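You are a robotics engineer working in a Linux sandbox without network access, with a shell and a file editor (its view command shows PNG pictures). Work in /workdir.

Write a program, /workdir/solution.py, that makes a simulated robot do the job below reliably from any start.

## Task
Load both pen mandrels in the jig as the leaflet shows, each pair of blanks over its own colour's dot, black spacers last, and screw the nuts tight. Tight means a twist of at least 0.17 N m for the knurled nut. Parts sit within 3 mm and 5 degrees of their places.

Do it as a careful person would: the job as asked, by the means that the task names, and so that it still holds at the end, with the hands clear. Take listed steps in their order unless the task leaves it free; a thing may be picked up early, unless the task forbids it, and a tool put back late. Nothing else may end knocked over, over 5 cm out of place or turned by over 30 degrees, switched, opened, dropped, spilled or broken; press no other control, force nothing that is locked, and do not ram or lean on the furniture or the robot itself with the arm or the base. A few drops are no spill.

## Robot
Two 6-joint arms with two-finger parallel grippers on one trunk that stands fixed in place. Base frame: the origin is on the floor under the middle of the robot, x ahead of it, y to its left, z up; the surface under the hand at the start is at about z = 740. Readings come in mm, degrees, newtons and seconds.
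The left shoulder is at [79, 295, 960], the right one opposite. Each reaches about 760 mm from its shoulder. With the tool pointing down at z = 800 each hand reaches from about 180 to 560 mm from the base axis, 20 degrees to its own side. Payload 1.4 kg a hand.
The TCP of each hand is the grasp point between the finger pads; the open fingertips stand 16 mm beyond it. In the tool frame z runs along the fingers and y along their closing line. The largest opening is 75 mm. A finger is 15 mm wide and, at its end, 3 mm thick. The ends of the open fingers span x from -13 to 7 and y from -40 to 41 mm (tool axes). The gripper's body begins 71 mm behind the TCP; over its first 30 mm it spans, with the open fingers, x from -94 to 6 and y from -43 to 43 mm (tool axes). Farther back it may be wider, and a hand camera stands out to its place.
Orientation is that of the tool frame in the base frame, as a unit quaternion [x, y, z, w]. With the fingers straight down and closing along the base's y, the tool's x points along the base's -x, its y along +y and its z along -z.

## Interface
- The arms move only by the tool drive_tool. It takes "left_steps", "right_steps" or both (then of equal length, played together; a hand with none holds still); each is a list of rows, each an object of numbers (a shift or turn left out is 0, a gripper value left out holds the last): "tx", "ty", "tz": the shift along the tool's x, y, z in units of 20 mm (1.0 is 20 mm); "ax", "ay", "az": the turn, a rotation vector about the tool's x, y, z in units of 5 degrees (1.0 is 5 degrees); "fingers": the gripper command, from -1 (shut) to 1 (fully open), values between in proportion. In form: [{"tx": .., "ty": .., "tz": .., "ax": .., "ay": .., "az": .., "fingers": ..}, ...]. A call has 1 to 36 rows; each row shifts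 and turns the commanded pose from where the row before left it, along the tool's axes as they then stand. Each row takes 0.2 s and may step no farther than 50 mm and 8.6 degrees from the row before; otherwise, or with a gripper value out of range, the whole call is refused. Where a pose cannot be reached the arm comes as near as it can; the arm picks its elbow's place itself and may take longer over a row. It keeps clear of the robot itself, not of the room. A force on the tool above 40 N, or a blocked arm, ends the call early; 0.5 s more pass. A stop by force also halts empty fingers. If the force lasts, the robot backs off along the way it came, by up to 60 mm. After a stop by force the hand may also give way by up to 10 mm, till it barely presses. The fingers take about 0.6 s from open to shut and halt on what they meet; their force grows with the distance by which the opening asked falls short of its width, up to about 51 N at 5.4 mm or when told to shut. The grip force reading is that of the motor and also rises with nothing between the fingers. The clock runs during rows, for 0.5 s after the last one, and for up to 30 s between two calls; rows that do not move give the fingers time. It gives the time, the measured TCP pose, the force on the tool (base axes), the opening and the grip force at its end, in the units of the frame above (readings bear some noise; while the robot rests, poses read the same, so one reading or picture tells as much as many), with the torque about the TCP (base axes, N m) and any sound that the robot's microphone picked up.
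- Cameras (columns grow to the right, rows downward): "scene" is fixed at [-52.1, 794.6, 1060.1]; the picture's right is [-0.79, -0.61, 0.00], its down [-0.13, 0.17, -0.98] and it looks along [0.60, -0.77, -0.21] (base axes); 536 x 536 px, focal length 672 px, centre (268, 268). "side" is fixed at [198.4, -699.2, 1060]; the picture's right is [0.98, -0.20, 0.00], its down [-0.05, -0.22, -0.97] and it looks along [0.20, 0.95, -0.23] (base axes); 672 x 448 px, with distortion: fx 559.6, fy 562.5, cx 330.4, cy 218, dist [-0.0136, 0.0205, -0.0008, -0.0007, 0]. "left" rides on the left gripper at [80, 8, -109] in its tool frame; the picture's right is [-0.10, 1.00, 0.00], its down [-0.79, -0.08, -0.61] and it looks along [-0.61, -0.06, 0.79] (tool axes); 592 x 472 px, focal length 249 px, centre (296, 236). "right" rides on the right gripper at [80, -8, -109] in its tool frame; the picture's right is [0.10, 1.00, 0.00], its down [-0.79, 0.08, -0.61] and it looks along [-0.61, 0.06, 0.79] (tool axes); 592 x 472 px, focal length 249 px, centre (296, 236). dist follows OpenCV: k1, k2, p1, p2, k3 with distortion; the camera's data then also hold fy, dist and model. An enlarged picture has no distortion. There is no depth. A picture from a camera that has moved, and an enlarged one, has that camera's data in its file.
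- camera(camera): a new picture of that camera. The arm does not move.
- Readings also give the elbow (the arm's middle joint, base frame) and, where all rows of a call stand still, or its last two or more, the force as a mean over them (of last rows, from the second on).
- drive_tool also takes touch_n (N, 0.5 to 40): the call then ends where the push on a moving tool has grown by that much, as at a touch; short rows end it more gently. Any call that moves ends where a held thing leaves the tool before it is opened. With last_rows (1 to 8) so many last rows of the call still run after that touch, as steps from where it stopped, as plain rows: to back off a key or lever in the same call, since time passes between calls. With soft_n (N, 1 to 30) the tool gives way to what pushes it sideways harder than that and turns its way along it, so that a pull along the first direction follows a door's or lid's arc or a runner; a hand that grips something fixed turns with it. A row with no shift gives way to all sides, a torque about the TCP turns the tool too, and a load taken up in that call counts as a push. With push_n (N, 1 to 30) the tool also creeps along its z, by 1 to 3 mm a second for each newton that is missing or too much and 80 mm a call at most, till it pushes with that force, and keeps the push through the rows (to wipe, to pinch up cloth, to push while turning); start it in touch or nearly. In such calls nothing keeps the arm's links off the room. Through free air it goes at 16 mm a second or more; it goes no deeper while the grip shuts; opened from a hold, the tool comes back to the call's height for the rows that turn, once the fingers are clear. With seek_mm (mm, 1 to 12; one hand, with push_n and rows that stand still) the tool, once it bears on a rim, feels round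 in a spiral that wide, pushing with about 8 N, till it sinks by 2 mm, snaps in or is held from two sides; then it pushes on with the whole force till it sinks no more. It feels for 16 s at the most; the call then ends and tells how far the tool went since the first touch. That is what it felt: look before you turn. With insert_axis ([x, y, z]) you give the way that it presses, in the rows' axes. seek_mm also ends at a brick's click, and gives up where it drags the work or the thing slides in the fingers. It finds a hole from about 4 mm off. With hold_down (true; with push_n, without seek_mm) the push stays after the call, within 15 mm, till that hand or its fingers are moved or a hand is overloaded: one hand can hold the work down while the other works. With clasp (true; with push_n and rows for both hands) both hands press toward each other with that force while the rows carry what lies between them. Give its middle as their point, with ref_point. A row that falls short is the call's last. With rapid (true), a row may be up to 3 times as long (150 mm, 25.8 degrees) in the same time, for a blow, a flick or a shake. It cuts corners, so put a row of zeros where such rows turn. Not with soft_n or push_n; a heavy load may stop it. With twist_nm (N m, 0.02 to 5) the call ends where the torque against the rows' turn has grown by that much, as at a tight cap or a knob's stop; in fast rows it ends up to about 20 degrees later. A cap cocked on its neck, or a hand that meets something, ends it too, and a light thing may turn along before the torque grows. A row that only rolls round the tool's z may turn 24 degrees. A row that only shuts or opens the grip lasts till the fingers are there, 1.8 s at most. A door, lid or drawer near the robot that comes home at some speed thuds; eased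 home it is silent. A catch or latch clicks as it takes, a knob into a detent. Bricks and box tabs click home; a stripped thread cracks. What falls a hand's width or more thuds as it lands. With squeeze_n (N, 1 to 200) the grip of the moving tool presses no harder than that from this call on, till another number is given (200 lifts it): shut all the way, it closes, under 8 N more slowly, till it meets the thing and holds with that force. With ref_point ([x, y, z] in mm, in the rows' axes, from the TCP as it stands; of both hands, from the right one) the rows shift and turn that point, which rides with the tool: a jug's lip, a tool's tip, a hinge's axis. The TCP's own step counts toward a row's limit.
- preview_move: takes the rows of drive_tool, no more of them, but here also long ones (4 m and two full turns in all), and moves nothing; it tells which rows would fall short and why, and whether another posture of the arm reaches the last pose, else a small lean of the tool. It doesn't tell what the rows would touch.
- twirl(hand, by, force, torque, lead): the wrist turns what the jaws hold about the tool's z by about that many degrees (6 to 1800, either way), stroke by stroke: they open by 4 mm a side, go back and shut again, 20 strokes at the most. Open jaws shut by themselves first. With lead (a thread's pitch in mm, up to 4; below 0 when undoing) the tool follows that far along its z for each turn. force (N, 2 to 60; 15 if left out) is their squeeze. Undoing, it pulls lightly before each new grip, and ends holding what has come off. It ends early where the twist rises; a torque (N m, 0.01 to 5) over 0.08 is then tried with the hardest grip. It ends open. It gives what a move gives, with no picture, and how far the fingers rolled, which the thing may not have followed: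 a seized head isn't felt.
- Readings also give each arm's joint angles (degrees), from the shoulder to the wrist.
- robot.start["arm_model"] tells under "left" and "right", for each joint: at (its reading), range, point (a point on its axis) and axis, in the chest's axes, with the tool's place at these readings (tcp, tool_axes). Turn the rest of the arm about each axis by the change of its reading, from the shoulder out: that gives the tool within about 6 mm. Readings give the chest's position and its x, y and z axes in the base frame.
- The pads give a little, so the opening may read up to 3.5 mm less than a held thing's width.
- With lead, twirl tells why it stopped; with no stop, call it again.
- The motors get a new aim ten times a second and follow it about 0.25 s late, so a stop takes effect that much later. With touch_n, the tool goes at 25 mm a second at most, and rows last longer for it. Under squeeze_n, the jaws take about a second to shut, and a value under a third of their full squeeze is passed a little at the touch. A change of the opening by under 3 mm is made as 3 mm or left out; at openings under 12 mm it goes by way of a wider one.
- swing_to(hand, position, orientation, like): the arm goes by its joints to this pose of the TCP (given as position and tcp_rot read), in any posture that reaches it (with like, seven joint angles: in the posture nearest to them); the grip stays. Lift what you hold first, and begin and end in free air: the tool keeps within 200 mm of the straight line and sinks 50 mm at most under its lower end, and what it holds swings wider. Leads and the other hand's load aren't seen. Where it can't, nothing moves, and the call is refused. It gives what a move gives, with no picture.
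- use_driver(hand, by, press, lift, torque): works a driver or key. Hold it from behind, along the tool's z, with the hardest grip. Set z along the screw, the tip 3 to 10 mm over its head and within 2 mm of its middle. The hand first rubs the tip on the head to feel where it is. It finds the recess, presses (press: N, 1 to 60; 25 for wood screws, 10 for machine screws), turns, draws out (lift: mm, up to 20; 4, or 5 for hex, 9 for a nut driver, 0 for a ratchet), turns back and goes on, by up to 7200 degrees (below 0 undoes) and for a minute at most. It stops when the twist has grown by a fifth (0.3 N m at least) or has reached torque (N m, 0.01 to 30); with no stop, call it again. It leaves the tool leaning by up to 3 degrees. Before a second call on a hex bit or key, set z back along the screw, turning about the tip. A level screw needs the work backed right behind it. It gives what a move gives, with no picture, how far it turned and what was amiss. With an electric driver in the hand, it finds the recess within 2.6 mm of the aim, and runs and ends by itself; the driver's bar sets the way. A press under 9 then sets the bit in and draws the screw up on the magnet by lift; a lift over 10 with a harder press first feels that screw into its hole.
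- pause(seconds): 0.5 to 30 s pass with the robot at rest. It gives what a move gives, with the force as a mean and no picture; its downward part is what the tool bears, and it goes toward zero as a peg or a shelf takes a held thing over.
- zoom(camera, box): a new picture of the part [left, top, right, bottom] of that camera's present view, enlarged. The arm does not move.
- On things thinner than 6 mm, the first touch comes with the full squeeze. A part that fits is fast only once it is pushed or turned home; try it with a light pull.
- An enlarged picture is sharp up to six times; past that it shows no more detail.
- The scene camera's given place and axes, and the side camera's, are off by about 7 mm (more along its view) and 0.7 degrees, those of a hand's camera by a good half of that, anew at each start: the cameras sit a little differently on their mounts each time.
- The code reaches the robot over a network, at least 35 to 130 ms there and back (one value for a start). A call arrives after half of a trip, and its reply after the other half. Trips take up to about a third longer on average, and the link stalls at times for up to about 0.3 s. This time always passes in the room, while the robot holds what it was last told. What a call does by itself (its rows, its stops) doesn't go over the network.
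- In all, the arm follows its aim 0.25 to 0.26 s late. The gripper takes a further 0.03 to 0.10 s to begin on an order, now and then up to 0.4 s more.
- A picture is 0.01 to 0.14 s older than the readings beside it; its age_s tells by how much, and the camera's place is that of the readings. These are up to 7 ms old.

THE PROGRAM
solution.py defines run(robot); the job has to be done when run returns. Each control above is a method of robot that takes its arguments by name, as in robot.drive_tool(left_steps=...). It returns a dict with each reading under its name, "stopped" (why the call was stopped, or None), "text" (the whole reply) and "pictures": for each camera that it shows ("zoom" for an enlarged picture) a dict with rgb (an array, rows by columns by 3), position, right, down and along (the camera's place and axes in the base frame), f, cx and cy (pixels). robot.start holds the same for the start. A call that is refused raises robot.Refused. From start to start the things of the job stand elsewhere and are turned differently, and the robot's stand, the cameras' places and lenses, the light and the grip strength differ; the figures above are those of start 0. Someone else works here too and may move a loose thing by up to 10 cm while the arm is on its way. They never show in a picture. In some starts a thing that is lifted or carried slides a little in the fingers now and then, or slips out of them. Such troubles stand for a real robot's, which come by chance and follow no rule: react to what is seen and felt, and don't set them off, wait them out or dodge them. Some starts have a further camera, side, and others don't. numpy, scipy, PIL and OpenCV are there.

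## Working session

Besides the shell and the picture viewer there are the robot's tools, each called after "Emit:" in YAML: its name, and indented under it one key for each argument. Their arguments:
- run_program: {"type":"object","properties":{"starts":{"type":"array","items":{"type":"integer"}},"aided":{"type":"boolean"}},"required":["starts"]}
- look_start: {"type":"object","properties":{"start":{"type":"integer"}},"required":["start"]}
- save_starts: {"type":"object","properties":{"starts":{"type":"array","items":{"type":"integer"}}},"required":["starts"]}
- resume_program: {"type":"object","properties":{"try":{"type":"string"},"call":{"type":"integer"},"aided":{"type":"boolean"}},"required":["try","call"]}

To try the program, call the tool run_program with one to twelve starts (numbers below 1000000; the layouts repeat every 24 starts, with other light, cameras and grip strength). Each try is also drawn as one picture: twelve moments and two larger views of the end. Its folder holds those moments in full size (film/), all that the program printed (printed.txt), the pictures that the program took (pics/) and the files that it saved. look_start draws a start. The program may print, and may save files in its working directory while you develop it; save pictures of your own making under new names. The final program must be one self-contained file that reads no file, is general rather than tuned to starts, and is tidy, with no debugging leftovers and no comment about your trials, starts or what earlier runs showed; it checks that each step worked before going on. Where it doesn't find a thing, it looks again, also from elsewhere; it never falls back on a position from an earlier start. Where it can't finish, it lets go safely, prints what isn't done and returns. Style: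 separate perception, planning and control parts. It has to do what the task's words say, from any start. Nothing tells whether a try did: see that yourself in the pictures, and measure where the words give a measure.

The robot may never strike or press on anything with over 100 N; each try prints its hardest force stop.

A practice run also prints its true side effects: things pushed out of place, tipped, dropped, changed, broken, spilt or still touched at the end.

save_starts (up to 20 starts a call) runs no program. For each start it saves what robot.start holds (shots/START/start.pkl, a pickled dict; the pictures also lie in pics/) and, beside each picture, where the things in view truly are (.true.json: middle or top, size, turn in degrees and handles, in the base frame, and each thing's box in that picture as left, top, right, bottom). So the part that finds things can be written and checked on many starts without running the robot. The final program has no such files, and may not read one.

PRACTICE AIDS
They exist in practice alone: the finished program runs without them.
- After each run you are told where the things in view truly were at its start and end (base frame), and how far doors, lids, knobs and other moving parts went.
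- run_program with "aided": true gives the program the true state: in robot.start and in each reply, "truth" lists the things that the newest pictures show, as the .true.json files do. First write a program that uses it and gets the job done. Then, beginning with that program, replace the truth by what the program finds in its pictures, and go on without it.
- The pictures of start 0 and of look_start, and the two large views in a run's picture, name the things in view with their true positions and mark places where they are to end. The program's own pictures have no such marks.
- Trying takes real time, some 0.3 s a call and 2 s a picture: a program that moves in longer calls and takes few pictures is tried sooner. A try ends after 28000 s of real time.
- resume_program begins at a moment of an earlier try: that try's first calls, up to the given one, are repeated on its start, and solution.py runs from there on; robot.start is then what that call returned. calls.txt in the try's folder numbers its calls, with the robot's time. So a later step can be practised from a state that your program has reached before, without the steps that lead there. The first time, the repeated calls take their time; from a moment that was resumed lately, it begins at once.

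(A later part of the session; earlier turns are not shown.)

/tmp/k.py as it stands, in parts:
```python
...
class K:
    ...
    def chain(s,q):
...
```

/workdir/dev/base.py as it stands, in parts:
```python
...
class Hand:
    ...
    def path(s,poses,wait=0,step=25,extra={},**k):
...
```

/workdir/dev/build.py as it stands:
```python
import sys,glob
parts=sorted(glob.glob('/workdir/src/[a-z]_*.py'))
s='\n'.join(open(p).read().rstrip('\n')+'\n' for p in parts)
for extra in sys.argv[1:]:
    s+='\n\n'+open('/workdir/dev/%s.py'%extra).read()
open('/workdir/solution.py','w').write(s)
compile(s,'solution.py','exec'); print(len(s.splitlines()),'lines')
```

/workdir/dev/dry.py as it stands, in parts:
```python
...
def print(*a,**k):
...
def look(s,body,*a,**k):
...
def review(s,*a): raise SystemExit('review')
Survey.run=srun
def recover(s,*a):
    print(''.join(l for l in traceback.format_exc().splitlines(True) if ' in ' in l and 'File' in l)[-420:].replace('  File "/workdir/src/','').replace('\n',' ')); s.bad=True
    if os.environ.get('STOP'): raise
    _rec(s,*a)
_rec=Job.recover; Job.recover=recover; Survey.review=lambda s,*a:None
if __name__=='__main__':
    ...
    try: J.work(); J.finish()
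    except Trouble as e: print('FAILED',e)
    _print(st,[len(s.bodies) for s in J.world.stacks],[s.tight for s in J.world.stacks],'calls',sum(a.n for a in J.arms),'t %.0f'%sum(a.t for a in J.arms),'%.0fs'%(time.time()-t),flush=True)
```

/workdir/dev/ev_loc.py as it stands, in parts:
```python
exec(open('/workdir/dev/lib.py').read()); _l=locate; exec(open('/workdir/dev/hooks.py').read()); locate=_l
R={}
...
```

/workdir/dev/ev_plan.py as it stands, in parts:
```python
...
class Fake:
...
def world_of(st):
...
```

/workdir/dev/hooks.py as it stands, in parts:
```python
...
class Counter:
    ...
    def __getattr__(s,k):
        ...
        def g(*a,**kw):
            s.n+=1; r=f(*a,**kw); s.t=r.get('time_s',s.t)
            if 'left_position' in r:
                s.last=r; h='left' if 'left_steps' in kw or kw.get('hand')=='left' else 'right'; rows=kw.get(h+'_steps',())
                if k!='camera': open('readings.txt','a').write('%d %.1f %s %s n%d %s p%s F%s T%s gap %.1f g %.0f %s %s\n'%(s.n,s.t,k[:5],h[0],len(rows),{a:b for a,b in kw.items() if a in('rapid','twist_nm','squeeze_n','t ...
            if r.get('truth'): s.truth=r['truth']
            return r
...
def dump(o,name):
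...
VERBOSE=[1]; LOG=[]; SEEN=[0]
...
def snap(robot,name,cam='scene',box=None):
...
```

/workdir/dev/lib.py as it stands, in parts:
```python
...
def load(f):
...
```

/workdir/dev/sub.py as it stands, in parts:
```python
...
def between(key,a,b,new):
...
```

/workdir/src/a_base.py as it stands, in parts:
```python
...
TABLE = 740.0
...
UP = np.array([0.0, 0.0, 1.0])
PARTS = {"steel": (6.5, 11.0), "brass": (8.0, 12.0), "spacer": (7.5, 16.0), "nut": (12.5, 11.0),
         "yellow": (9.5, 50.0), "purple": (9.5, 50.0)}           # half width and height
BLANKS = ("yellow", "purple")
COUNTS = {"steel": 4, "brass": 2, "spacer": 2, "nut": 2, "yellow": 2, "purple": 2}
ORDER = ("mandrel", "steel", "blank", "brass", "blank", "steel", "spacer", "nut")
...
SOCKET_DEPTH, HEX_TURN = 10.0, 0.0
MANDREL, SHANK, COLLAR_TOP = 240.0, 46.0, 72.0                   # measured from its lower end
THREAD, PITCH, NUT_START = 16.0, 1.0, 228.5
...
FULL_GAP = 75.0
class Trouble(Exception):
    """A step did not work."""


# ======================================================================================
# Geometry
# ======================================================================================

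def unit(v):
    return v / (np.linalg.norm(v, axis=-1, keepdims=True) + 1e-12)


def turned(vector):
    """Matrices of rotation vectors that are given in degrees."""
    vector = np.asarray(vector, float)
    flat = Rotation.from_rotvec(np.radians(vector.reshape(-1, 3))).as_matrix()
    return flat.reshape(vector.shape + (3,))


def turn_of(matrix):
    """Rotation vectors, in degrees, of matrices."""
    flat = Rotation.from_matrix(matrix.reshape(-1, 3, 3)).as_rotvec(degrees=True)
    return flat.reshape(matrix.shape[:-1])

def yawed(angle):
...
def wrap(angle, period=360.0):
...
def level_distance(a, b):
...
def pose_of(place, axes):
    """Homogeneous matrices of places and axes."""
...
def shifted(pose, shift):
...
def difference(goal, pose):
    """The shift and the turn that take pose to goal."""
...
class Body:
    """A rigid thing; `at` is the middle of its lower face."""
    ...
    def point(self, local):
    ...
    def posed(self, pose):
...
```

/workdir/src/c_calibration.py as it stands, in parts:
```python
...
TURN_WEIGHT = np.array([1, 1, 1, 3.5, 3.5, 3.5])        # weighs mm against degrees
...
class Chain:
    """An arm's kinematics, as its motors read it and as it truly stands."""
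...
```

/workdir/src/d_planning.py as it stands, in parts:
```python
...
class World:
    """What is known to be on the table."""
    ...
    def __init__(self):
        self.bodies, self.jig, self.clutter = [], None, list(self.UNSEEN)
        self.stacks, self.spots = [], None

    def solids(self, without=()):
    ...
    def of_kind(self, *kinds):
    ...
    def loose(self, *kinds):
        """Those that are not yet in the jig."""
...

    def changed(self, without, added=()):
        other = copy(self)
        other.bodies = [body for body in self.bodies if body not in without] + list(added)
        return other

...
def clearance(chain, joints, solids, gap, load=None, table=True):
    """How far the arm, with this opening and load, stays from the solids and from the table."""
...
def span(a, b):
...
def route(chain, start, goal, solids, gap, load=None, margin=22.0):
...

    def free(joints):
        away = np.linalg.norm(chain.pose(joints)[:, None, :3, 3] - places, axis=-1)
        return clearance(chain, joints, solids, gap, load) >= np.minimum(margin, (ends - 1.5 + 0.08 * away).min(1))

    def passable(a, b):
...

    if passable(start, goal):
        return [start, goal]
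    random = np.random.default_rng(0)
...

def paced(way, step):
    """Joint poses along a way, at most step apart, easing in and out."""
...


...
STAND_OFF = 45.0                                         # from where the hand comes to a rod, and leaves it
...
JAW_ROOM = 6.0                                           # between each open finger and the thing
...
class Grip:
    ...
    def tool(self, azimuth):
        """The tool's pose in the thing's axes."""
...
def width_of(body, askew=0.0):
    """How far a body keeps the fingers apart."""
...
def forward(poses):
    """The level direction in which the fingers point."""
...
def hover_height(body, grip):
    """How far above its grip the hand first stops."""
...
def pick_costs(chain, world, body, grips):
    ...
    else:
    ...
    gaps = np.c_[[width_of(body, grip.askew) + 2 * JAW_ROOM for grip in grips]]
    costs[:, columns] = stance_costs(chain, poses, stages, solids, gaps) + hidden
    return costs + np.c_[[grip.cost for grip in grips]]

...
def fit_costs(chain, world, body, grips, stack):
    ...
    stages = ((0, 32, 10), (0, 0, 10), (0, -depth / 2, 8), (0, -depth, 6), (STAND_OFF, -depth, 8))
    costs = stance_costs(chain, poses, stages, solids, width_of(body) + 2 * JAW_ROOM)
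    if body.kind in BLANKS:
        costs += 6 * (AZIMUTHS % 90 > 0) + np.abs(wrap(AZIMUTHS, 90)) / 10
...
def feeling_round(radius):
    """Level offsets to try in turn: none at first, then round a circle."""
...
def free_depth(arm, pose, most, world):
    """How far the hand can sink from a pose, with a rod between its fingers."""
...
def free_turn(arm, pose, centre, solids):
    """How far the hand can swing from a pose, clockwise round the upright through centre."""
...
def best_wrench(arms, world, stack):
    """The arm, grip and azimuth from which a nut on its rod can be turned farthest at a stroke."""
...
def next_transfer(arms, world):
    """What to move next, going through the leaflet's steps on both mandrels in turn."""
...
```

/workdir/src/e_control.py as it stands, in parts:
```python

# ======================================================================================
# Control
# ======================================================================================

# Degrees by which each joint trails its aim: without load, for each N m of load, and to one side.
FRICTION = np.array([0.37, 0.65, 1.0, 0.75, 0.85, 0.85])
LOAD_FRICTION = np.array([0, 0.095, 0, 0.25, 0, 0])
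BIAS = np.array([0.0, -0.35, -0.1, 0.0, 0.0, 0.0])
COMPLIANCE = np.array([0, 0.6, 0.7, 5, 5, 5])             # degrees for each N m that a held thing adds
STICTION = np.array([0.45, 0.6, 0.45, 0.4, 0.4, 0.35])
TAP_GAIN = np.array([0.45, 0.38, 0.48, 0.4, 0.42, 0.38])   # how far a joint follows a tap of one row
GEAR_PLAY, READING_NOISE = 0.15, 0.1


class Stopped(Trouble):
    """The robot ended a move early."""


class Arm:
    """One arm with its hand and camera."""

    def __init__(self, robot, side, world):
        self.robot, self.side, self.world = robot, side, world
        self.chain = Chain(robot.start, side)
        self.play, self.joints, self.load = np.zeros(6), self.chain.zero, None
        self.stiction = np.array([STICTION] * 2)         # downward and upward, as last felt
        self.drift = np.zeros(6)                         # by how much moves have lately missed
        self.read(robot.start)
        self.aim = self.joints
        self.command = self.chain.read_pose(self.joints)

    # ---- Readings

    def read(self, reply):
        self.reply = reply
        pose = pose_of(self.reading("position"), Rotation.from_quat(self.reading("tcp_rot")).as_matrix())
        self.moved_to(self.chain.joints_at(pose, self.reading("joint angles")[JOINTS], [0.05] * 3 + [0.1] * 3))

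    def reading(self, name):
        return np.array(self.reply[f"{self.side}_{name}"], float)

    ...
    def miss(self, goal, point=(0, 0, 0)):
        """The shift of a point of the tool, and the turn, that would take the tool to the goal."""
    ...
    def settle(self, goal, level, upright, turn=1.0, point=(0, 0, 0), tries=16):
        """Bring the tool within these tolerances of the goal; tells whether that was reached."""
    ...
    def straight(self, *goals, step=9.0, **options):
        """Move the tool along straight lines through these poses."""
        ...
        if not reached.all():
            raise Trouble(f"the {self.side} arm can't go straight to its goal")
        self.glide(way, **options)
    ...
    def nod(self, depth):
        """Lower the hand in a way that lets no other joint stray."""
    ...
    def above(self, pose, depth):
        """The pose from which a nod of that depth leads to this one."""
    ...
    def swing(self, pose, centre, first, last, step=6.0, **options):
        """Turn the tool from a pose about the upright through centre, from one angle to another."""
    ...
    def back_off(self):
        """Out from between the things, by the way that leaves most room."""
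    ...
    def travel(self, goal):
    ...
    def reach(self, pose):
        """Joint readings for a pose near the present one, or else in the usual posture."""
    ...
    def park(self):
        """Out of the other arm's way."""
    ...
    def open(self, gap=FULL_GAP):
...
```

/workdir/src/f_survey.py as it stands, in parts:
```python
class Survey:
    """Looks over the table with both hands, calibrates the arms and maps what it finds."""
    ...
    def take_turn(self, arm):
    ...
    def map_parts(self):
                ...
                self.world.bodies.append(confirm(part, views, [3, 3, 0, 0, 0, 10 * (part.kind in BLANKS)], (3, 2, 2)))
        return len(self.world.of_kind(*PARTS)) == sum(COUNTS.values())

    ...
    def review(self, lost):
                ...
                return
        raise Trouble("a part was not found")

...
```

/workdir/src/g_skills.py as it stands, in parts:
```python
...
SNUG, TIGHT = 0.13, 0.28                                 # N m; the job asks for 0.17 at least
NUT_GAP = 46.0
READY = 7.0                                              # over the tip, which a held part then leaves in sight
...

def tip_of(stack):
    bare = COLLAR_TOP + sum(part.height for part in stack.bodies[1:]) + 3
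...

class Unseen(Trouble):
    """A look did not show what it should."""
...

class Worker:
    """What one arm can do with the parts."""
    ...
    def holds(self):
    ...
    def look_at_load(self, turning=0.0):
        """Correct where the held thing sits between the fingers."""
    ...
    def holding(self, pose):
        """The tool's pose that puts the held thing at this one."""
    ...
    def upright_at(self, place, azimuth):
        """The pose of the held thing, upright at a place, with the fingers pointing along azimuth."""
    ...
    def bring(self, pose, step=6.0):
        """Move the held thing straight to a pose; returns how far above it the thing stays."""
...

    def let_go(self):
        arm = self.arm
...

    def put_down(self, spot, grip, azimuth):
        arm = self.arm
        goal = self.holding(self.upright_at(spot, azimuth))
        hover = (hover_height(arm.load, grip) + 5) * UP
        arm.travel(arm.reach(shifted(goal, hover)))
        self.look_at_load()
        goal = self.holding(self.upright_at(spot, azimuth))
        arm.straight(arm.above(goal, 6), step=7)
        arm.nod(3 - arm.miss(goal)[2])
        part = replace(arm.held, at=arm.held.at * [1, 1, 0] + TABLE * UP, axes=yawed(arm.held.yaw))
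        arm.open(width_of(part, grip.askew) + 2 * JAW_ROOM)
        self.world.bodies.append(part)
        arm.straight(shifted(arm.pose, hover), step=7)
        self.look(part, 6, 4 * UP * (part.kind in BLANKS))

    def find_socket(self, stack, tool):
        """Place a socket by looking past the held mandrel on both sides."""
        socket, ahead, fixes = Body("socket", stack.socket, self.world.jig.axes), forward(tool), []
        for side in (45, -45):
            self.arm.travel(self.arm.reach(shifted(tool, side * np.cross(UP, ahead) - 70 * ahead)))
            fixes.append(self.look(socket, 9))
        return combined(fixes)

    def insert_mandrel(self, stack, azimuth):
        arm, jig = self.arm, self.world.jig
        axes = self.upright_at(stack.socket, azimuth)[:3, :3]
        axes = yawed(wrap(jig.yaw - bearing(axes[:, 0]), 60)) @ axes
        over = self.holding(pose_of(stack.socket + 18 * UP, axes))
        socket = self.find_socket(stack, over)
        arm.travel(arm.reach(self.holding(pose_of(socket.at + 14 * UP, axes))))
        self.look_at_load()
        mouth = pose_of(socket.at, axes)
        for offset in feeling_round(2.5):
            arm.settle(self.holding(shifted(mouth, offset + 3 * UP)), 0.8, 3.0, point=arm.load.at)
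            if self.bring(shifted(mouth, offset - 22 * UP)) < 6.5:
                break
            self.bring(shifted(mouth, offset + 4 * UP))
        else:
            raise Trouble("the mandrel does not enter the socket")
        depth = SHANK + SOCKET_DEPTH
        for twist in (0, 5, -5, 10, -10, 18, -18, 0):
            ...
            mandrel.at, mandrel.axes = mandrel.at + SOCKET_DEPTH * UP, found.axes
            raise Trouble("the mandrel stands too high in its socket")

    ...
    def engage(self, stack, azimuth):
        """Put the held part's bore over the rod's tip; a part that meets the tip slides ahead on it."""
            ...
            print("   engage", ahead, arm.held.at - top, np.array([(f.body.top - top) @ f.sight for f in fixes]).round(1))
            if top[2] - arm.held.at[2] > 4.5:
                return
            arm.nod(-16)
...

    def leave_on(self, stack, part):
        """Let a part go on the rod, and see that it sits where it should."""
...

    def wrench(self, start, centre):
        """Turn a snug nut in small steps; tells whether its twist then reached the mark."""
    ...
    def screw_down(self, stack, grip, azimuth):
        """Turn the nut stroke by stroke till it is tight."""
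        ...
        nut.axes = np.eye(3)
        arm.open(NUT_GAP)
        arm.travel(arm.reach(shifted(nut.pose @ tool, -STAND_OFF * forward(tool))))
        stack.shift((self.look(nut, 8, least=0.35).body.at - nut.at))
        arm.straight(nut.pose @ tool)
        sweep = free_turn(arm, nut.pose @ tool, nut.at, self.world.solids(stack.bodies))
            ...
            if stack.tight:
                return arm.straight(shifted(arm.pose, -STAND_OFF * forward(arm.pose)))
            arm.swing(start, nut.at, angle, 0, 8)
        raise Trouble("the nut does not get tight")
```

```bash
cd /workdir; cat > /tmp/e.py <<'E'
import sys; sys.path.insert(0,'dev'); from sub import *
between('g',"    def put_down(self","    def find_socket",'''    def put_down(self, spot, grip, azimuth):
        arm, hover = self.arm, (hover_height(self.arm.load, grip) + 5) * UP
        arm.travel(arm.reach(shifted(self.holding(self.upright_at(spot, azimuth)), hover)))
        with suppress(Unseen):                           # the table stops it in any case
            self.look_at_load()
        goal = self.holding(self.upright_at(spot, azimuth))
        arm.straight(arm.above(goal, 6), step=7)
        arm.nod(3 - arm.miss(goal)[2])
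        part = replace(arm.held, at=arm.held.at * [1, 1, 0] + TABLE * UP, axes=yawed(arm.held.yaw))
        arm.open(width_of(part, grip.askew) + 2 * JAW_ROOM)
        arm.straight(shifted(arm.pose, hover), step=7)
        self.look(part, 6, 4 * UP * (part.kind in BLANKS))
        self.world.bodies.append(part)

    def enter(self, mouth):
        """Feel the held mandrel's taper into a hole."""
        arm = self.arm
        arm.travel(arm.reach(self.holding(shifted(mouth, 14 * UP))))
        self.look_at_load()
        for offset in feeling_round(2.5):
            arm.settle(self.holding(shifted(mouth, offset + 3 * UP)), 0.8, 3.0, point=arm.load.at)
            if self.bring(shifted(mouth, offset - 22 * UP)) < 6.5:
                return
            self.bring(shifted(mouth, offset + 4 * UP))
        raise Trouble("the mandrel does not enter its hole")

    def put_back(self, body, grip, azimuth):
        """Return the held thing to where it was taken from."""
        if body.kind != "mandrel":
            return self.put_down(body.at, grip, azimuth)
        seat = self.upright_at(body.at, azimuth)
        self.enter(shifted(seat, SHANK * UP))
        self.bring(shifted(seat, -2 * UP))
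        self.world.bodies.append(body)
        self.let_go()

''')
between('g',"        arm.travel(arm.reach(self.holding(pose_of(socket.at + 14","        depth = SHANK + SOCKET_DEPTH",'''        self.enter(pose_of(socket.at, axes))
''')
sub('g','''            raise Trouble("the mandrel stands too high in its socket")''','''            raise Retry("the mandrel stands too high in its socket")''')
between('g',"    def leave_on(self","    def wrench(",'''    def see_seated(self, stack, part):
        """Enter a part in its stack once it is seen to sit there."""
        arm, pose = self.arm, self.arm.pose
        for aside in (0, 25, -25):
            with suppress(Trouble):
                if aside:
                    arm.travel(arm.reach(shifted(pose, aside * pose[:3, 1] - 15 * forward(pose))))
                found = self.look(part, 7, 45 * UP * (part.kind in BLANKS), least=0.42).body
                print("   seated %.2f" % found.score, found.at - part.at, "yaw %.0f" % wrap(found.yaw - self.world.jig.yaw, 90))
                if abs(found.at[2] - part.at[2]) < 5:
                    stack.bodies.append(part)
                    return self.world.bodies.append(part)
        raise Unseen(f"the {part.kind} is not seen on the rod")

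    def thread_part(self, stack, azimuth):
        """Lead the held part down the rod as far as the hand can go, and let it slide home."""
        arm = self.arm
        self.engage(stack, azimuth)
        top, seat = stack.bodies[0].top, stack.seat(arm.load)
        start, part = self.holding(self.upright_at(top, azimuth)), arm.load.posed(self.upright_at(seat, azimuth))
        depth = free_depth(arm, start, top[2] - seat[2] - 2, self.world)
        arm.straight(shifted(start, -min(depth, part.height + THREAD + 4) * UP))
        apart = 0.0
        with suppress(Unseen):
            apart = level_distance(self.look(tip_of(stack, MANDREL), 12, least=0.4).body.top, arm.held.top)
        print("   apart %.1f" % apart)
        if apart > 6.5:
            arm.straight(shifted(start, 2 * READY * UP))
            raise Trouble(f"the {part.kind} went past the rod")
        with suppress(Stopped):
            arm.straight(shifted(start, -depth * UP))
        print("   lowered", "%.0f of %.0f" % (depth, top[2] - seat[2]), arm.miss(shifted(start, -depth * UP))[:3].round(1))
        self.let_go()
        self.see_seated(stack, part)

    # ---- The nut

    def start_nut(self, stack, azimuth):
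        """Slide the nut down to where the thread takes it, and give it its first turn."""
        arm = self.arm
        self.engage(stack, azimuth)
        seat = stack.bodies[0].point([0, 0, NUT_START])
        nut, start = arm.load.posed(self.upright_at(seat, azimuth)), self.holding(self.upright_at(seat - UP, azimuth))
        with suppress(Stopped):
            arm.nod(arm.held.at[2] - seat[2] + 3)
            arm.swing(start, seat, 0, max(free_turn(arm, start, seat, self.world.solids(stack.bodies)), -90), twist_nm=SNUG)
        arm.open(NUT_GAP)
        arm.swing(start, seat, -arm.miss(start)[5], 0, 8)
        self.retreat()
        self.see_seated(stack, nut)

''')
between('g',"    def let_go(self","    def put_down(",'''    def retreat(self):
        self.arm.straight(shifted(self.arm.pose, -STAND_OFF * forward(self.arm.pose)))

    def let_go(self):
        self.arm.open(width_of(self.arm.load) + 2 * JAW_ROOM + 2)
        self.retreat()

''')
between('g',"def tip_of(stack)","class Unseen",'''def tip_of(stack, bare=MANDREL - 40):
    bare = max(bare, COLLAR_TOP + sum(part.height for part in stack.bodies[1:]) + 3)
    return replace(stack.bodies[0], feature=partial(tip_contour, bare=bare), pivot=MANDREL - 6)


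''')
sub('g',"            if top[2] - arm.held.at[2] > 4.5:\n","            if top[2] - arm.held.at[2] > 4.5 and level_distance(top, arm.held.at) < 5:\n")
sub('g','''                return arm.straight(shifted(arm.pose, -STAND_OFF * forward(arm.pose)))
            arm.swing(start, nut.at, angle, 0, 8)''','''                return self.retreat()
            arm.swing(start, nut.at, angle, 0, 8)''')
sub('g','''            arm.open(NUT_GAP)
            if stack.tight:
                return self.retreat()
            arm.swing(start, nut.at, angle, 0, 8)''','''            arm.open(NUT_GAP)
            arm.swing(start, nut.at, angle, 0, 8)
            if stack.tight:
                return self.retreat()''')
# planning
sub('d',"        self.stacks, self.spots = [], None\n","        self.stacks, self.spots, self.mishaps = [], None, []\n")
sub('d','''    def changed(self, without''','''    def missing(self):
        """The kinds of which the map holds too few."""
        return [kind for kind, count in COUNTS.items() if len(self.of_kind(kind)) < count]

    def misgivings(self, chain, poses):
        """What it costs to use tool poses like those at which a step has failed."""
        return sum(3.0 * (np.linalg.norm(difference(poses, pose) * TURN_WEIGHT, axis=-1) < 90)
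                   for other, pose in self.mishaps if other is chain)

    def changed(self, without''')
sub('d',"solids, gaps) + hidden\n","solids, gaps) + hidden + world.misgivings(chain, poses)\n")
sub('d',"solids, width_of(body) + 2 * JAW_ROOM)\n","solids, width_of(body) + 2 * JAW_ROOM) + world.misgivings(chain, poses)\n")
open('src/h_job.py','w').write('''
# ======================================================================================
# The job
# ======================================================================================

class Job:
    MOST_SETBACKS = 20

    def __init__(self, robot):
        self.world = World()
        self.arms = [Arm(robot, side, self.world) for side in ("left", "right")]
        self.survey = Survey(self.arms, self.world)
        self.worker, self.transfer = None, None          # these stay set while a step is unfinished

    def call_up(self, arm):
        self.survey.take_turn(arm)
        self.worker = Worker(arm, self.world)
        return self.worker

    def take(self, transfer):
        worker, body = self.call_up(transfer.arm), transfer.body
        try:
            (worker.take_mandrel if body.kind == "mandrel" else worker.take_part)(body, transfer.grip, transfer.taking)
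        except Trouble as trouble:
            self.world.mishaps.append((transfer.arm.chain, body.pose @ transfer.grip.tool(transfer.taking)))
            if body in self.world.loose(*PARTS) and not isinstance(trouble, (Retry, Barred)):
                self.world.bodies.remove(body)
            raise

    def deliver(self, transfer):
        worker, goal, grip = self.worker, transfer.goal, transfer.grip
        if isinstance(goal, Body):
            return worker.put_down(goal.at, grip, goal.yaw + transfer.leaving + grip.askew)
        fit_in = {"mandrel": worker.insert_mandrel, "nut": worker.start_nut}.get(transfer.body.kind, worker.thread_part)
        for attempts_left in (2, 1, 0):
            try:
                return fit_in(goal, self.world.jig.yaw + transfer.leaving)
            except Trouble as trouble:
                if not (attempts_left and worker.holds()):
                    entry = pose_of(goal.entry(transfer.body), self.world.jig.axes)
                    self.world.mishaps.append((transfer.arm.chain, entry @ grip.tool(transfer.leaving)))
                    raise
                print(f"Trying again: {trouble}.")
                worker.arm.back_off()

    def recover(self):
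        """Get the hand empty and into the open after a setback."""
        arm, transfer = self.worker.arm, self.transfer
        if self.worker.holds():
            arm.back_off()
            self.worker.put_back(transfer.body, transfer.grip, transfer.body.yaw + transfer.taking + transfer.grip.askew)
        else:
            arm.open(min(arm.gap + 2 * JAW_ROOM, FULL_GAP))
            arm.back_off()

    def step(self):
        """Do the next thing that is left to do."""
        loose_nuts = [stack for stack in self.world.stacks if stack.needs is None and not stack.tight]
        if self.worker:
            self.recover()
        elif self.world.missing():
            self.survey.review(self.transfer.body.at)
        elif loose_nuts:
            arm, grip, azimuth = best_wrench(self.arms, self.world, loose_nuts[0])
            self.call_up(arm).screw_down(loose_nuts[0], grip, azimuth)
        else:
            transfer = next_transfer(self.arms, self.world)
            if transfer is None:
                raise Hopeless("no hand can get at the next part")
            self.transfer = transfer
            self.take(transfer)
            self.deliver(transfer)
        self.worker = None

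    def work(self):
        self.survey.run()
        setbacks = 0
        while self.worker or not all(stack.tight for stack in self.world.stacks):
            try:
                self.step()
            except Trouble as trouble:
                print(f"Setback: {trouble}.")
                setbacks += 1
                if setbacks > self.MOST_SETBACKS:
                    raise Hopeless("there were too many setbacks") from trouble

    def finish(self):
        """Leave the hands empty and clear, and tell what is left undone."""
        for _ in range(2):
            with suppress(Trouble):
                if self.worker:
                    self.recover()
                self.worker = None
        for arm in self.arms:
            with suppress(Trouble):
                arm.park()
        for stack in self.world.stacks:
            if stack.needs:
                print(f"The {stack.colour} side still lacks: {', '.join(ORDER[len(stack.bodies):])}.")
            elif not stack.tight:
                print(f"The nut on the {stack.colour} side is not tight.")


def run(robot):
    job = Job(robot)
    try:
        job.work()
        print("Both mandrels are loaded and their nuts are tight.")
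    except (Hopeless, Trouble) as reason:
        print(f"The job is not done: {reason}.")
    job.finish()
''')
sub('a','''    """A step did not work."""
''','''    """A step did not work."""


class Unseen(Trouble):
    """A look did not show what it should."""


class Barred(Trouble):
    """An arm finds no way to a pose."""


class Stopped(Trouble):
    """The robot ended a move early."""


class Retry(Trouble):
    """A step did not work, but the map is still right."""


class Hopeless(Exception):
    """The job can't be finished."""
''')
between('g',"class Unseen","class Worker","")
between('e',"class Stopped","class Arm:","")
s=open('src/e_control.py').read().replace('raise Trouble(','raise Barred('); open('src/e_control.py','w').write(s)
sub('f','raise Trouble("a part was not found")','raise Hopeless(f"a part is not found again ({\', \'.join(self.world.missing())})")')
sub('f','return len(self.world.of_kind(*PARTS)) == sum(COUNTS.values())','return not self.world.missing()')
sub('dev/dry.py',"def recover(s,*a):","def step(s):\n  try: _step(s)\n  except Trouble:")
sub('dev/dry.py',"""    if os.environ.get('STOP'): raise
    _rec(s,*a)
_rec=Job.recover; Job.recover=recover;""","""    raise
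_step=Job.step; Job.step=step;""")
sub('dev/dry.py',"except Trouble as e: print('FAILED',e)","except Hopeless as e: print('FAILED',e)")
E
python3 /tmp/e.py; (timeout 570 python3 dev/dry.py 0 1 2 3 4 5 6 7 8 9 10 11 > /tmp/d1.txt 2>&1 & timeout 570 python3 dev/dry.py 12 13 14 15 16 17 18 19 20 21 22 23 > /tmp/d2.txt 2>&1; wait); cat /tmp/d1.txt /tmp/d2.txt | cut -c1-330
```

```text
0 [8, 8] [True, True] calls 510 t 1030 12s
     Setback: the right arm has no free way.
1 [8, 8] [True, True] calls 511 t 1069 14s
     Setback: the left arm has no free way.
     Setback: the left arm has no free way.
2 [8, 8] [True, True] calls 516 t 1132 25s
     Setback: the left arm has no free way.
     Setback: the left arm has no free way.
     Setback: the left arm has no free way.
     Setback: the left arm has no free way.
     FAILED there were too many setbacks
3 [1, 1] [False, False] calls 46 t 79 16s
     Setback: the right arm has no free way.
     Setback: the right arm has no free way.
4 [8, 8] [True, True] calls 520 t 1036 20s
     Setback: the left arm has no free way.
     Setback: the left arm has no free way.
     Setback: the left arm has no free way.
     Setback: the left arm has no free way.
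     FAILED there were too many setbacks
5 [1, 1] [False, False] calls 45 t 80 17s
     Setback: the left arm has no free way.
     Setback: the left arm has no free way.
     Setback: the left arm has no free way.
     Setback: the left arm has no free way.
     FAILED there were too many setbacks
6 [1, 1] [False, False] calls 46 t 79 17s
     Setback: the right arm has no free way.
     Setback: the right arm has no free way.
     Setback: the right arm has no free way.
     Setback: the right arm has no free way.
     FAILED there were too many setbacks
7 [4, 3] [False, False] calls 160 t 277 19s
     Setback: the left arm has no free way.
8 [8, 8] [True, True] calls 518 t 1144 21s
     Setback: the left arm has no free way.
     Setback: the left arm has no free way.
     Setback: the left arm has no free way.
     Setback: the left arm has no free way.
     FAILED there were too many setbacks
9 [6, 7] [False, False] calls 349 t 609 39s
10 [8, 8] [True, True] calls 541 t 1147 14s
     Setback: the left arm has no free way.
     Setback: the left arm has no free way.
     Setback: the left arm has no free way.
     Setback: the left arm has no free way.
     FAILED there were too many setbacks
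11 [5, 5] [False, False] calls 224 t 412 23s
     Setback: the right arm has no free way.
     Setback: the right arm has no free way.
     Setback: the right arm has no free way.
     Setback: the right arm has no free way.
     FAILED there were too many setbacks
12 [2, 2] [False, False] calls 90 t 159 17s
     Setback: the right arm has no free way.
     Setback: the right arm has no free way.
     Setback: the right arm has no free way.
     Setback: the right arm has no free way.
     FAILED there were too many setbacks
13 [2, 2] [False, False] calls 92 t 166 18s
     Setback: the left arm has no free way.
     Setback: the left arm has no free way.
     Setback: the left arm has no free way.
     Setback: the left arm has no free way.
     FAILED there were too many setbacks
14 [4, 5] [False, False] calls 298 t 558 24s
     Setback: the left arm has no free way.
     Setback: the left arm has no free way.
     Setback: the left arm has no free way.
     Setback: the left arm has no free way.
     FAILED there were too many setbacks
15 [2, 3] [False, False] calls 110 t 209 15s
     Setback: the right arm has no free way.
     Setback: the right arm has no free way.
     Setback: the right arm has no free way.
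     Setback: the right arm has no free way.
     FAILED there were too many setbacks
16 [5, 6] [False, False] calls 340 t 527 27s
     Setback: the left arm has no free way.
     Setback: the left arm has no free way.
     Setback: the left arm has no free way.
     Setback: the left arm has no free way.
     FAILED there were too many setbacks
17 [3, 3] [False, False] calls 139 t 248 19s
     Setback: the left arm has no free way.
     Setback: the left arm has no free way.
     Setback: the left arm has no free way.
     Setback: the left arm has no free way.
     FAILED there were too many setbacks
18 [7, 8] [False, True] calls 439 t 840 26s
19 [8, 8] [True, True] calls 539 t 1130 16s
     Setback: the left arm has no free way.
     Setback: the left arm has no free way.
     Setback: the left arm has no free way.
     Setback: the left arm has no free way.
     FAILED there were too many setbacks
20 [1, 1] [False, False] calls 46 t 80 19s
     Setback: the left arm has no free way.
     Setback: the left arm has no free way.
     Setback: the left arm has no free way.
     Setback: the left arm has no free way.
     FAILED there were too many setbacks
21 [2, 3] [False, False] calls 113 t 208 21s
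     Setback: the left arm has no free way.
     Setback: the left arm has no free way.
     Setback: the left arm has no free way.
     Setback: the left arm has no free way.
     FAILED there were too many setbacks
22 [3, 3] [False, False] calls 135 t 226 21s
     Setback: the left arm has no free way.
23 [8, 8] [True, True] calls 528 t 1081 15s
```

```bash
cd /workdir; cat > dev/ev_cases.py <<'E'
"""collect all route problems of the dry run (a failed route is skipped by teleporting)"""
exec(open('/workdir/dev/dry.py').read().split("if __name__")[0])
C=[]; _route=route
def route(chain,a,b,solids,gap,load=None):
    C.append((ST,chain.points[0,1]>0,a,b,solids,gap,load and dict(kind=load.kind,at=load.at,axes=load.axes),traceback.extract_stack()[-3].name)); return [a,b]
for ST in range(24):
    RNG=np.random.default_rng(ST); J=Job(Fake(start(ST))); W=world_of(ST); J.world.__dict__.update(W.__dict__); J.MOST_SETBACKS=3
    try: J.work(); J.finish()
    except Hopeless as e: print('FAILED',ST,e)
pickle.dump(C,open('/workdir/dev/routes.pkl','wb')); print(len(C))
E
cat > dev/ev_route.py <<'E'
exec(open('/workdir/dev/lib.py').read())
C=pickle.load(open('/workdir/dev/routes.pkl','rb'))[::int(sys.argv[1])]; CH={}; R=[]
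for st,left,a,b,solids,gap,load,name in C:
    if (st,left) not in CH: CH[st,left]=Chain(start(st),'left' if left else 'right')
    ch=CH[st,left]; load=load and Body(**load); t=time.process_time(); w=route(ch,a,b,solids,gap,load); t=time.process_time()-t
    if w is None: print(st,'LR'[1-left],name,load and load.kind,ch.pose(np.array([a,b]))[:,:3,3].round().ravel(),clearance(ch,np.array([a,b]),solids,gap,load).round(1),(b-a).round(),'%.1fs'%t)
    else: R.append((t,len(w),sum(span(p,q) for p,q in zip(w,w[1:]))/max(span(a,b),1),len(paced(w,45))))
R=np.array(R); print(len(C),'failed',len(C)-len(R),'mean',R.mean(0),'max',R.max(0))
E
python3 dev/ev_cases.py | cut -c1-200; timeout 300 python3 dev/ev_route.py 5
```

```text
Traceback (most recent call last):
  File "/workdir/dev/ev_cases.py", line 2, in <module>
    exec(open('/workdir/dev/dry.py').read().split("if __name__")[0])
    ~~~~^^^^^^^^^^^^^^^^^^^^^^^^^^^^^^^^^^^^^^^^^^^^^^^^^^^^^^^^^^^^
  File "<string>", line 2
    exec(open('/workdir/dev/ev_plan.py').read().split("
                                                      ^
SyntaxError: unterminated string literal (detected at line 2)
Traceback (most recent call last):
  File "/workdir/dev/ev_route.py", line 2, in <module>
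    C=pickle.load(open('/workdir/dev/routes.pkl','rb'))[::int(sys.argv[1])]; CH={}; R=[]
                  ~~~~^^^^^^^^^^^^^^^^^^^^^^^^^^^^^^^^
FileNotFoundError: [Errno 2] No such file or directory: '/workdir/dev/routes.pkl'
```

```bash
cd /workdir; sed -i '2s/split("if __name__")/split("\\nif __name__")/' dev/ev_cases.py; python3 dev/ev_cases.py | cut -c1-200
```

```text
     1168
```

```bash
cd /workdir; timeout 400 python3 dev/ev_route.py 5
```

```text
3 L park None [ 459.  -67.  853.  205.  551. 1055.] [21.3 60. ] [-100.  -37.  -23.  102.    9.    5.] 2.9s
3 L put_down brass [591.  18. 795. 348. -37. 790.] [26.9 28.6] [ 23. -35.  67. -34.   9.  15.] 2.9s
8 L take_part None [ 205.  551. 1055.  493. -187.  783.] [60.  18.1] [108.  73. -43. -56.   3.   5.] 3.5s
14 L put_down purple [631. 127. 829. 388. -98. 823.] [19.2 39. ] [ 36. -23.  44. -22.  13.  22.] 2.4s
15 L park None [ 390.  -55.  895.  205.  551. 1055.] [24.4 60. ] [-115.  -32.   -4.   48.  -37.  -45.] 2.5s
15 L take_part None [ 204.  551. 1055.  301.  -62.  788.] [60.  18.1] [116.  31.  39. -95.  -0.   1.] 3.7s
18 L take_part None [ 205.  552. 1055.  323. -146.  783.] [60.  18.1] [119.  44.  16. -85.  -0.   1.] 3.5s
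21 R put_down purple [565.   8. 826. 310.  35. 823.] [26.5 39. ] [ 17. -35.  63. -21. -22. -38.] 2.2s
21 L park None [ 331.    8.  818.  205.  551. 1055.] [11.1 60. ] [-97. -25. -35.  71.  35.  43.] 2.6s
22 L put_down yellow [566.  44. 830. 271.  24. 823.] [39. 39.] [ 21. -41.  70. -21.  -5. -15.] 2.9s
234 failed 10 mean [ 0.11  2.78  1.08 28.65] max [ 2.03  4.    2.08 56.  ]
```

```bash
cd /workdir; cat > /tmp/e.py <<'E'
import sys; sys.path.insert(0,'dev'); from sub import *
between('d',"    if passable(start, goal):","def paced(",'''    def shortened(way):
        last = next(k for k in range(len(way) - 1, 0, -1) if k == 1 or passable(way[0], way[k]))
        return [way[0]] + (shortened(way[last:]) if last < len(way) - 1 else [way[last]])

    if passable(start, goal):
        return [start, goal]
    random = np.random.default_rng(0)
    for count in (300, 900):
        share = np.clip(random.uniform(-0.4, 1.4, (count, 1)), 0, 1)
        scatter = (random.normal(size=(count, 6)) - [0, 0.8, 0, 0, 0, 0]) * random.uniform(2, 28, (count, 1)) * [0.4, 1, 1, 0.4, 0.4, 0.3]
        scatter[:, 3] -= scatter[:, 1:3].sum(1) * random.uniform(0.5, 1, count)   # the hand keeps most of its lean
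        nodes = np.clip(start + share * (goal - start) + scatter, *chain.limits.T)
        nodes = np.vstack([start, goal, nodes[free(nodes)]])
        tightness = clearance(chain, nodes, solids, gap, load).clip(10) ** -2.0
        costs, checked = (span(nodes[:, None], nodes) ** 2 + 60 ** 2) * (tightness + tightness[:, None]), set()
        for _ in range(200):
            before = dijkstra(costs, indices=1, return_predecessors=True)[1]
            if before[0] < 0:
                break
            way = [0]
            while way[-1] != 1:
                way.append(before[way[-1]])
            barred = [pair for pair in zip(way, way[1:]) if pair not in checked and not passable(*nodes[list(pair)])]
            if not barred:
                return shortened(nodes[way])
            checked.update(zip(way, way[1:]))
            for a, b in barred:
                costs[a, b] = costs[b, a] = 0
    return None


''')
E
python3 /tmp/e.py; timeout 500 python3 dev/ev_route.py 1
```

```text
1168 failed 0 mean [ 0.04  2.8   1.1  29.74] max [ 0.53  6.    2.61 72.  ]
```

```bash
cd /workdir; cat > dev/dryall.sh <<'E'
#!/bin/bash
cd /workdir; (timeout 570 python3 dev/dry.py 0 1 2 3 4 5 6 7 8 9 10 11 > /tmp/d1.txt 2>&1 & timeout 570 python3 dev/dry.py 12 13 14 15 16 17 18 19 20 21 22 23 > /tmp/d2.txt 2>&1; wait); cat /tmp/d1.txt /tmp/d2.txt | sed 's/\[8, 8\] \[True, True\]/ok/' | cut -c1-250 | awk '/ ok /{printf "%s(%s) ",$1,$6;next}{print}'
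E
chmod +x dev/dryall.sh; dev/dryall.sh
cat > dev/x_full.py <<'E'
VERBOSE[0]=0
_print=print
def print(*a,**k):
    with open('detail.txt','a') as f: _print(*a,file=f,**k)
    if not str(a[0]).startswith('  '): _print(*a,**k)
_take,_screw,_step,_review=Job.take,Worker.screw_down,Job.step,Survey.review
def take(s,T):
    r=T.arm.robot; print('  >',T.body.kind,T.body.at[:2].round(),T.arm.side[0],'tilt',T.grip.tilt,'lean',T.grip.lean,'askew',T.grip.askew,'az',T.taking,T.leaving,'cost %.1f'%T.cost,T.goal.at[:2] if isinstance(T.goal,Body) else T.goal.colour,'call',r.n,'see',SEEN[0],'t %.0f'%r.t); _take(s,T)
def screw_down(s,*a):
    r=s.arm.robot; print('  > screw',s.arm.side[0],a[1].tilt,a[2],'call',r.n,'see',SEEN[0],'t %.0f'%r.t); _screw(s,*a)
SETB=[0]
def step(s):
    try: _step(s)
    except (Trouble,Hopeless):
        SETB[0]+=1; r=s.arms[0].robot; print('   !%d'%SETB[0],' '.join(f.name for f in traceback.extract_tb(__import__('sys').exc_info()[2])[2:]),'call',r.n,'see',SEEN[0],'gap',[a.gap for a in s.arms]); snap(r,'setback%d'%SETB[0]); raise
def review(s,*a):
    try: _review(s,*a)
    finally:
        print('   review',len(s.shots),[(b.kind,b.at[:2].round()) for b in s.world.loose(*PARTS)]); dump(s.shots,'review%d.pkl'%SETB[0])
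Job.take,Worker.screw_down,Job.step,Survey.review=take,screw_down,step,review
_run=run
def run(robot):
    robot=Counter(robot); J=[]; init=Job.__init__; t=time.time()
    def keep(s,*a): J.append(s); init(s,*a)
    Job.__init__=keep
    try: _run(robot)
    except Exception: print(traceback.format_exc()[-900:])
    snap(robot,'end')
    dump(J[0],'job.pkl'); dump([l for l in LOG if l[0]!='see'],'log.pkl')
    for l in LOG:
        if l[0]=='see': l[4].rgb=np.ascontiguousarray(l[4].rgb)
    dump([l for l in LOG if l[0]=='see'],'sees.pkl')
    print('calls',robot.n,'t %.0f'%robot.t,'real %.0f'%(time.time()-t),[len(s.bodies) for s in J[0].world.stacks],[s.tight for s in J[0].world.stacks])
E
python3 - <<'E'
import sys; sys.path.insert(0,'dev'); from sub import *
sub('dev/hooks.py',"            if r.get('truth'):","            if any('out of reach' in q for q in r) or 'short' in r.get('text',''): open('readings.txt','a').write('TEXT '+r['text'][:900].replace('\\n',' | ')+'\\n')\n            if r.get('truth'):")
E
python3 dev/build.py hooks x_full; df -h /workdir | tail -1; du -sh runs runs/034_start0
```

```text
0(1031) 1(1068) 2(1090) 3(1131) 4(1030) 5(1148) 6(1122) 7(1094) 8(1113) 9(1145) 10(1144) 11(1102) 12(1099) 13(1096) 14(1260) 15(1133) 16(1121) 17(1093) 18(1131) 19(1123) 20(1115) 21(1184) 22(1112) 23(1072) 2639 lines
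/dev/vda        252G  3.6G   78G   5% /
2.0G	runs
```

Emit:
run_program:
  starts: [1,2,3,5]

```text
start 1: the program ran to its end; ended at 1956 s after 998 calls; force stops 0; side effects: none; picture: runs/035_start1/film.png
truly, at the start (base frame, mm): pen mandrel middle [486.0, 250.0, 871.0], turned -90.0 degrees; steel bushing middle [405.0, -113.0, 745.0], turned -97.0 degrees; purple pen blank middle [593.0, 15.0, 765.0], turned -11.0 degrees; brass bushing middle [404.0, -44.0, 746.0], turned -16.0 degrees; purple pen blank middle [385.0, 220.0, 765.0], turned -44.0 degrees; steel bushing middle [393.0, 95.0, 745.0], turned 90.0 degrees; black spacer middle [444.0, -259.0, 748.0], turned 51.0 degrees; pen mandrel middle [554.0, 250.0, 871.0], turned -90.0 degrees; steel bushing middle [303.0, -62.0, 745.0], turned -12.0 degrees; yellow pen blank middle [443.0, -153.0, 765.0], turned 100.0 degrees; brass bushing middle [344.0, -154.0, 746.0], turned -154.0 degrees; yellow pen blank middle [405.0, 56.0, 765.0], turned -41.0 degrees; steel bushing middle [578.0, -23.0, 745.0], turned -145.0 degrees; black spacer middle [386.0, -186.0, 748.0], turned 126.0 degrees; knurled nut middle [435.0, -208.0, 745.0], turned -114.0 degrees; knurled nut middle [281.0, -286.0, 745.0], turned 158.0 degrees
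truly, at the end (base frame, mm): pen mandrel middle [490.0, 55.0, 871.0], turned -94.0 degrees; steel bushing middle [490.0, 55.0, 829.0], turned -89.0 degrees; purple pen blank middle [490.0, 55.0, 922.0], turned -96.0 degrees; brass bushing middle [490.0, 55.0, 891.0], turned -14.0 degrees; purple pen blank middle [490.0, 55.0, 860.0], turned -5.0 degrees; steel bushing middle [490.0, 55.0, 952.0], turned 80.0 degrees; black spacer middle [490.0, 55.0, 966.0], turned 73.0 degrees; pen mandrel middle [490.0, -55.0, 871.0], turned -153.0 degrees; steel bushing middle [490.0, -55.0, 829.0], turned -51.0 degrees; yellow pen blank middle [490.0, -55.0, 922.0], turned 83.0 degrees; brass bushing middle [490.0, -55.0, 891.0], turned -162.0 degrees; yellow pen blank middle [490.0, -55.0, 860.0], turned -95.0 degrees; steel bushing middle [490.0, -55.0, 952.0], turned 148.0 degrees; black spacer middle [490.0, -55.0, 966.0], turned 124.0 degrees; knurled nut middle [490.0, -55.0, 979.0], turned -76.0 degrees; knurled nut middle [490.0, 55.0, 979.0], turned -159.0 degrees
Setback: the brass is not seen where it should be.
Both mandrels are loaded and their nuts are tight.
calls 998 t 1956 real 979 [8, 8] [np.True_, np.True_]

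start 2: the program ran to its end; ended at 2045 s after 1147 calls; force stops 0; side effects: none; picture: runs/035_start2/film.png
truly, at the start (base frame, mm): pen mandrel middle [436.0, 250.0, 871.0], turned -90.0 degrees; steel bushing middle [307.0, -233.0, 745.0], turned -101.0 degrees; purple pen blank middle [306.0, 4.0, 765.0], turned -99.0 degrees; brass bushing middle [552.0, 95.0, 746.0], turned -155.0 degrees; purple pen blank middle [369.0, 164.0, 765.0], turned -127.0 degrees; steel bushing middle [313.0, 54.0, 745.0], turned 170.0 degrees; black spacer middle [245.0, -203.0, 748.0], turned 44.0 degrees; pen mandrel middle [504.0, 250.0, 871.0], turned -90.0 degrees; steel bushing middle [597.0, -10.0, 745.0], turned 73.0 degrees; yellow pen blank middle [236.0, 223.0, 765.0], turned 7.0 degrees; brass bushing middle [429.0, -140.0, 746.0], turned -136.0 degrees; yellow pen blank middle [295.0, 164.0, 765.0], turned 106.0 degrees; steel bushing middle [523.0, -44.0, 745.0], turned 120.0 degrees; black spacer middle [351.0, -213.0, 748.0], turned 166.0 degrees; knurled nut middle [308.0, -171.0, 745.0], turned -172.0 degrees; knurled nut middle [560.0, -227.0, 745.0], turned -99.0 degrees
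truly, at the end (base frame, mm): pen mandrel middle [440.0, -55.0, 871.0], turned -154.0 degrees; steel bushing middle [440.0, 55.0, 829.0], turned -74.0 degrees; purple pen blank middle [440.0, 55.0, 922.0], turned 175.0 degrees; brass bushing middle [440.0, -55.0, 891.0], turned 159.0 degrees; purple pen blank middle [440.0, 55.0, 860.0], turned -95.0 degrees; steel bushing middle [440.0, -55.0, 829.0], turned 167.0 degrees; black spacer middle [440.0, -55.0, 966.0], turned 77.0 degrees; pen mandrel middle [440.0, 55.0, 871.0], turned -154.0 degrees; steel bushing middle [440.0, 55.0, 952.0], turned 67.0 degrees; yellow pen blank middle [440.0, -55.0, 860.0], turned -96.0 degrees; brass bushing middle [440.0, 55.0, 891.0], turned -117.0 degrees; yellow pen blank middle [440.0, -55.0, 922.0], turned -6.0 degrees; steel bushing middle [440.0, -55.0, 952.0], turned 73.0 degrees; black spacer middle [440.0, 55.0, 966.0], turned 155.0 degrees; knurled nut middle [440.0, 55.0, 979.0], turned -118.0 degrees; knurled nut middle [440.0, -55.0, 979.0], turned -50.0 degrees
Setback: the steel slid in the fingers.
Both mandrels are loaded and their nuts are tight.
calls 1147 t 2045 real 1019 [8, 8] [np.True_, np.True_]

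start 3: the program ran to its end; ended at 2087 s after 1108 calls; force stops 0; side effects: none; picture: runs/035_start3/film.png
truly, at the start (base frame, mm): pen mandrel middle [486.0, 200.0, 871.0], turned -90.0 degrees; steel bushing middle [608.0, -274.0, 745.0], turned 39.0 degrees; purple pen blank middle [623.0, 215.0, 765.0], turned -19.0 degrees; brass bushing middle [594.0, 17.0, 746.0], turned -144.0 degrees; purple pen blank middle [522.0, 104.0, 765.0], turned -113.0 degrees; steel bushing middle [398.0, -51.0, 745.0], turned 32.0 degrees; black spacer middle [369.0, -306.0, 748.0], turned -65.0 degrees; pen mandrel middle [554.0, 200.0, 871.0], turned -90.0 degrees; steel bushing middle [634.0, 51.0, 745.0], turned -38.0 degrees; yellow pen blank middle [390.0, -99.0, 765.0], turned 171.0 degrees; brass bushing middle [276.0, -91.0, 746.0], turned -77.0 degrees; yellow pen blank middle [316.0, 188.0, 765.0], turned 6.0 degrees; steel bushing middle [441.0, -264.0, 745.0], turned 129.0 degrees; black spacer middle [569.0, -230.0, 748.0], turned 178.0 degrees; knurled nut middle [306.0, -233.0, 745.0], turned 23.0 degrees; knurled nut middle [422.0, -214.0, 745.0], turned 133.0 degrees
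truly, at the end (base frame, mm): pen mandrel middle [490.0, 5.0, 870.0], turned -93.0 degrees; steel bushing middle [490.0, -105.0, 952.0], turned 43.0 degrees; purple pen blank middle [490.0, 5.0, 922.0], turned -9.0 degrees; brass bushing middle [490.0, -105.0, 891.0], turned -132.0 degrees; purple pen blank middle [490.0, 5.0, 860.0], turned -98.0 degrees; steel bushing middle [490.0, 5.0, 829.0], turned 34.0 degrees; black spacer middle [490.0, 5.0, 966.0], turned -43.0 degrees; pen mandrel middle [490.0, -105.0, 871.0], turned -154.0 degrees; steel bushing middle [490.0, 5.0, 952.0], turned -58.0 degrees; yellow pen blank middle [490.0, -105.0, 860.0], turned 171.0 degrees; brass bushing middle [490.0, 5.0, 891.0], turned -56.0 degrees; yellow pen blank middle [490.0, -105.0, 922.0], turned -100.0 degrees; steel bushing middle [490.0, -105.0, 829.0], turned 135.0 degrees; black spacer middle [490.0, -105.0, 966.0], turned -177.0 degrees; knurled nut middle [490.0, 5.0, 979.0], turned 40.0 degrees; knurled nut middle [490.0, -105.0, 979.0], turned 124.0 degrees
Setback: the nut is not seen where it should be.
Trying again: the mandrel is not seen where it should be.
Both mandrels are loaded and their nuts are tight.
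calls 1108 t 2087 real 1054 [8, 8] [np.True_, np.True_]

start 5: the program ran to its end; ended at 1936 s after 1026 calls; force stops 0; side effects: none; picture: runs/035_start5/film.png
truly, at the start (base frame, mm): pen mandrel middle [486.0, 200.0, 871.0], turned -90.0 degrees; steel bushing middle [592.0, -183.0, 745.0], turned -151.0 degrees; purple pen blank middle [324.0, -73.0, 765.0], turned 102.0 degrees; brass bushing middle [387.0, -93.0, 746.0], turned -80.0 degrees; purple pen blank middle [413.0, 134.0, 765.0], turned 61.0 degrees; steel bushing middle [573.0, 30.0, 745.0], turned 22.0 degrees; black spacer middle [336.0, -294.0, 748.0], turned 31.0 degrees; pen mandrel middle [554.0, 200.0, 871.0], turned -90.0 degrees; steel bushing middle [399.0, 22.0, 745.0], turned -27.0 degrees; yellow pen blank middle [325.0, 201.0, 765.0], turned 143.0 degrees; brass bushing middle [366.0, -39.0, 746.0], turned -163.0 degrees; yellow pen blank middle [547.0, 278.0, 765.0], turned 120.0 degrees; steel bushing middle [470.0, -206.0, 745.0], turned 174.0 degrees; black spacer middle [294.0, -115.0, 748.0], turned 64.0 degrees; knurled nut middle [427.0, -306.0, 745.0], turned -51.0 degrees; knurled nut middle [584.0, -109.0, 745.0], turned 103.0 degrees
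truly, at the end (base frame, mm): pen mandrel middle [490.0, 5.0, 871.0], turned -93.0 degrees; steel bushing middle [490.0, -105.0, 952.0], turned -158.0 degrees; purple pen blank middle [490.0, 5.0, 922.0], turned 178.0 degrees; brass bushing middle [490.0, -105.0, 891.0], turned -120.0 degrees; purple pen blank middle [490.0, 5.0, 860.0], turned 87.0 degrees; steel bushing middle [490.0, 5.0, 952.0], turned 55.0 degrees; black spacer middle [490.0, -105.0, 966.0], turned 78.0 degrees; pen mandrel middle [490.0, -105.0, 871.0], turned -94.0 degrees; steel bushing middle [490.0, 5.0, 829.0], turned -10.0 degrees; yellow pen blank middle [490.0, -105.0, 860.0], turned 83.0 degrees; brass bushing middle [490.0, 5.0, 891.0], turned -145.0 degrees; yellow pen blank middle [490.0, -105.0, 922.0], turned 82.0 degrees; steel bushing middle [490.0, -105.0, 829.0], turned -174.0 degrees; black spacer middle [490.0, 5.0, 966.0], turned 96.0 degrees; knurled nut middle [490.0, -105.0, 979.0], turned -19.0 degrees; knurled nut middle [490.0, 5.0, 979.0], turned 61.0 degrees
Setback: the mandrel slid in the fingers.
Both mandrels are loaded and their nuts are tight.
calls 1026 t 1936 real 1055 [8, 8] [np.True_, np.True_]
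```

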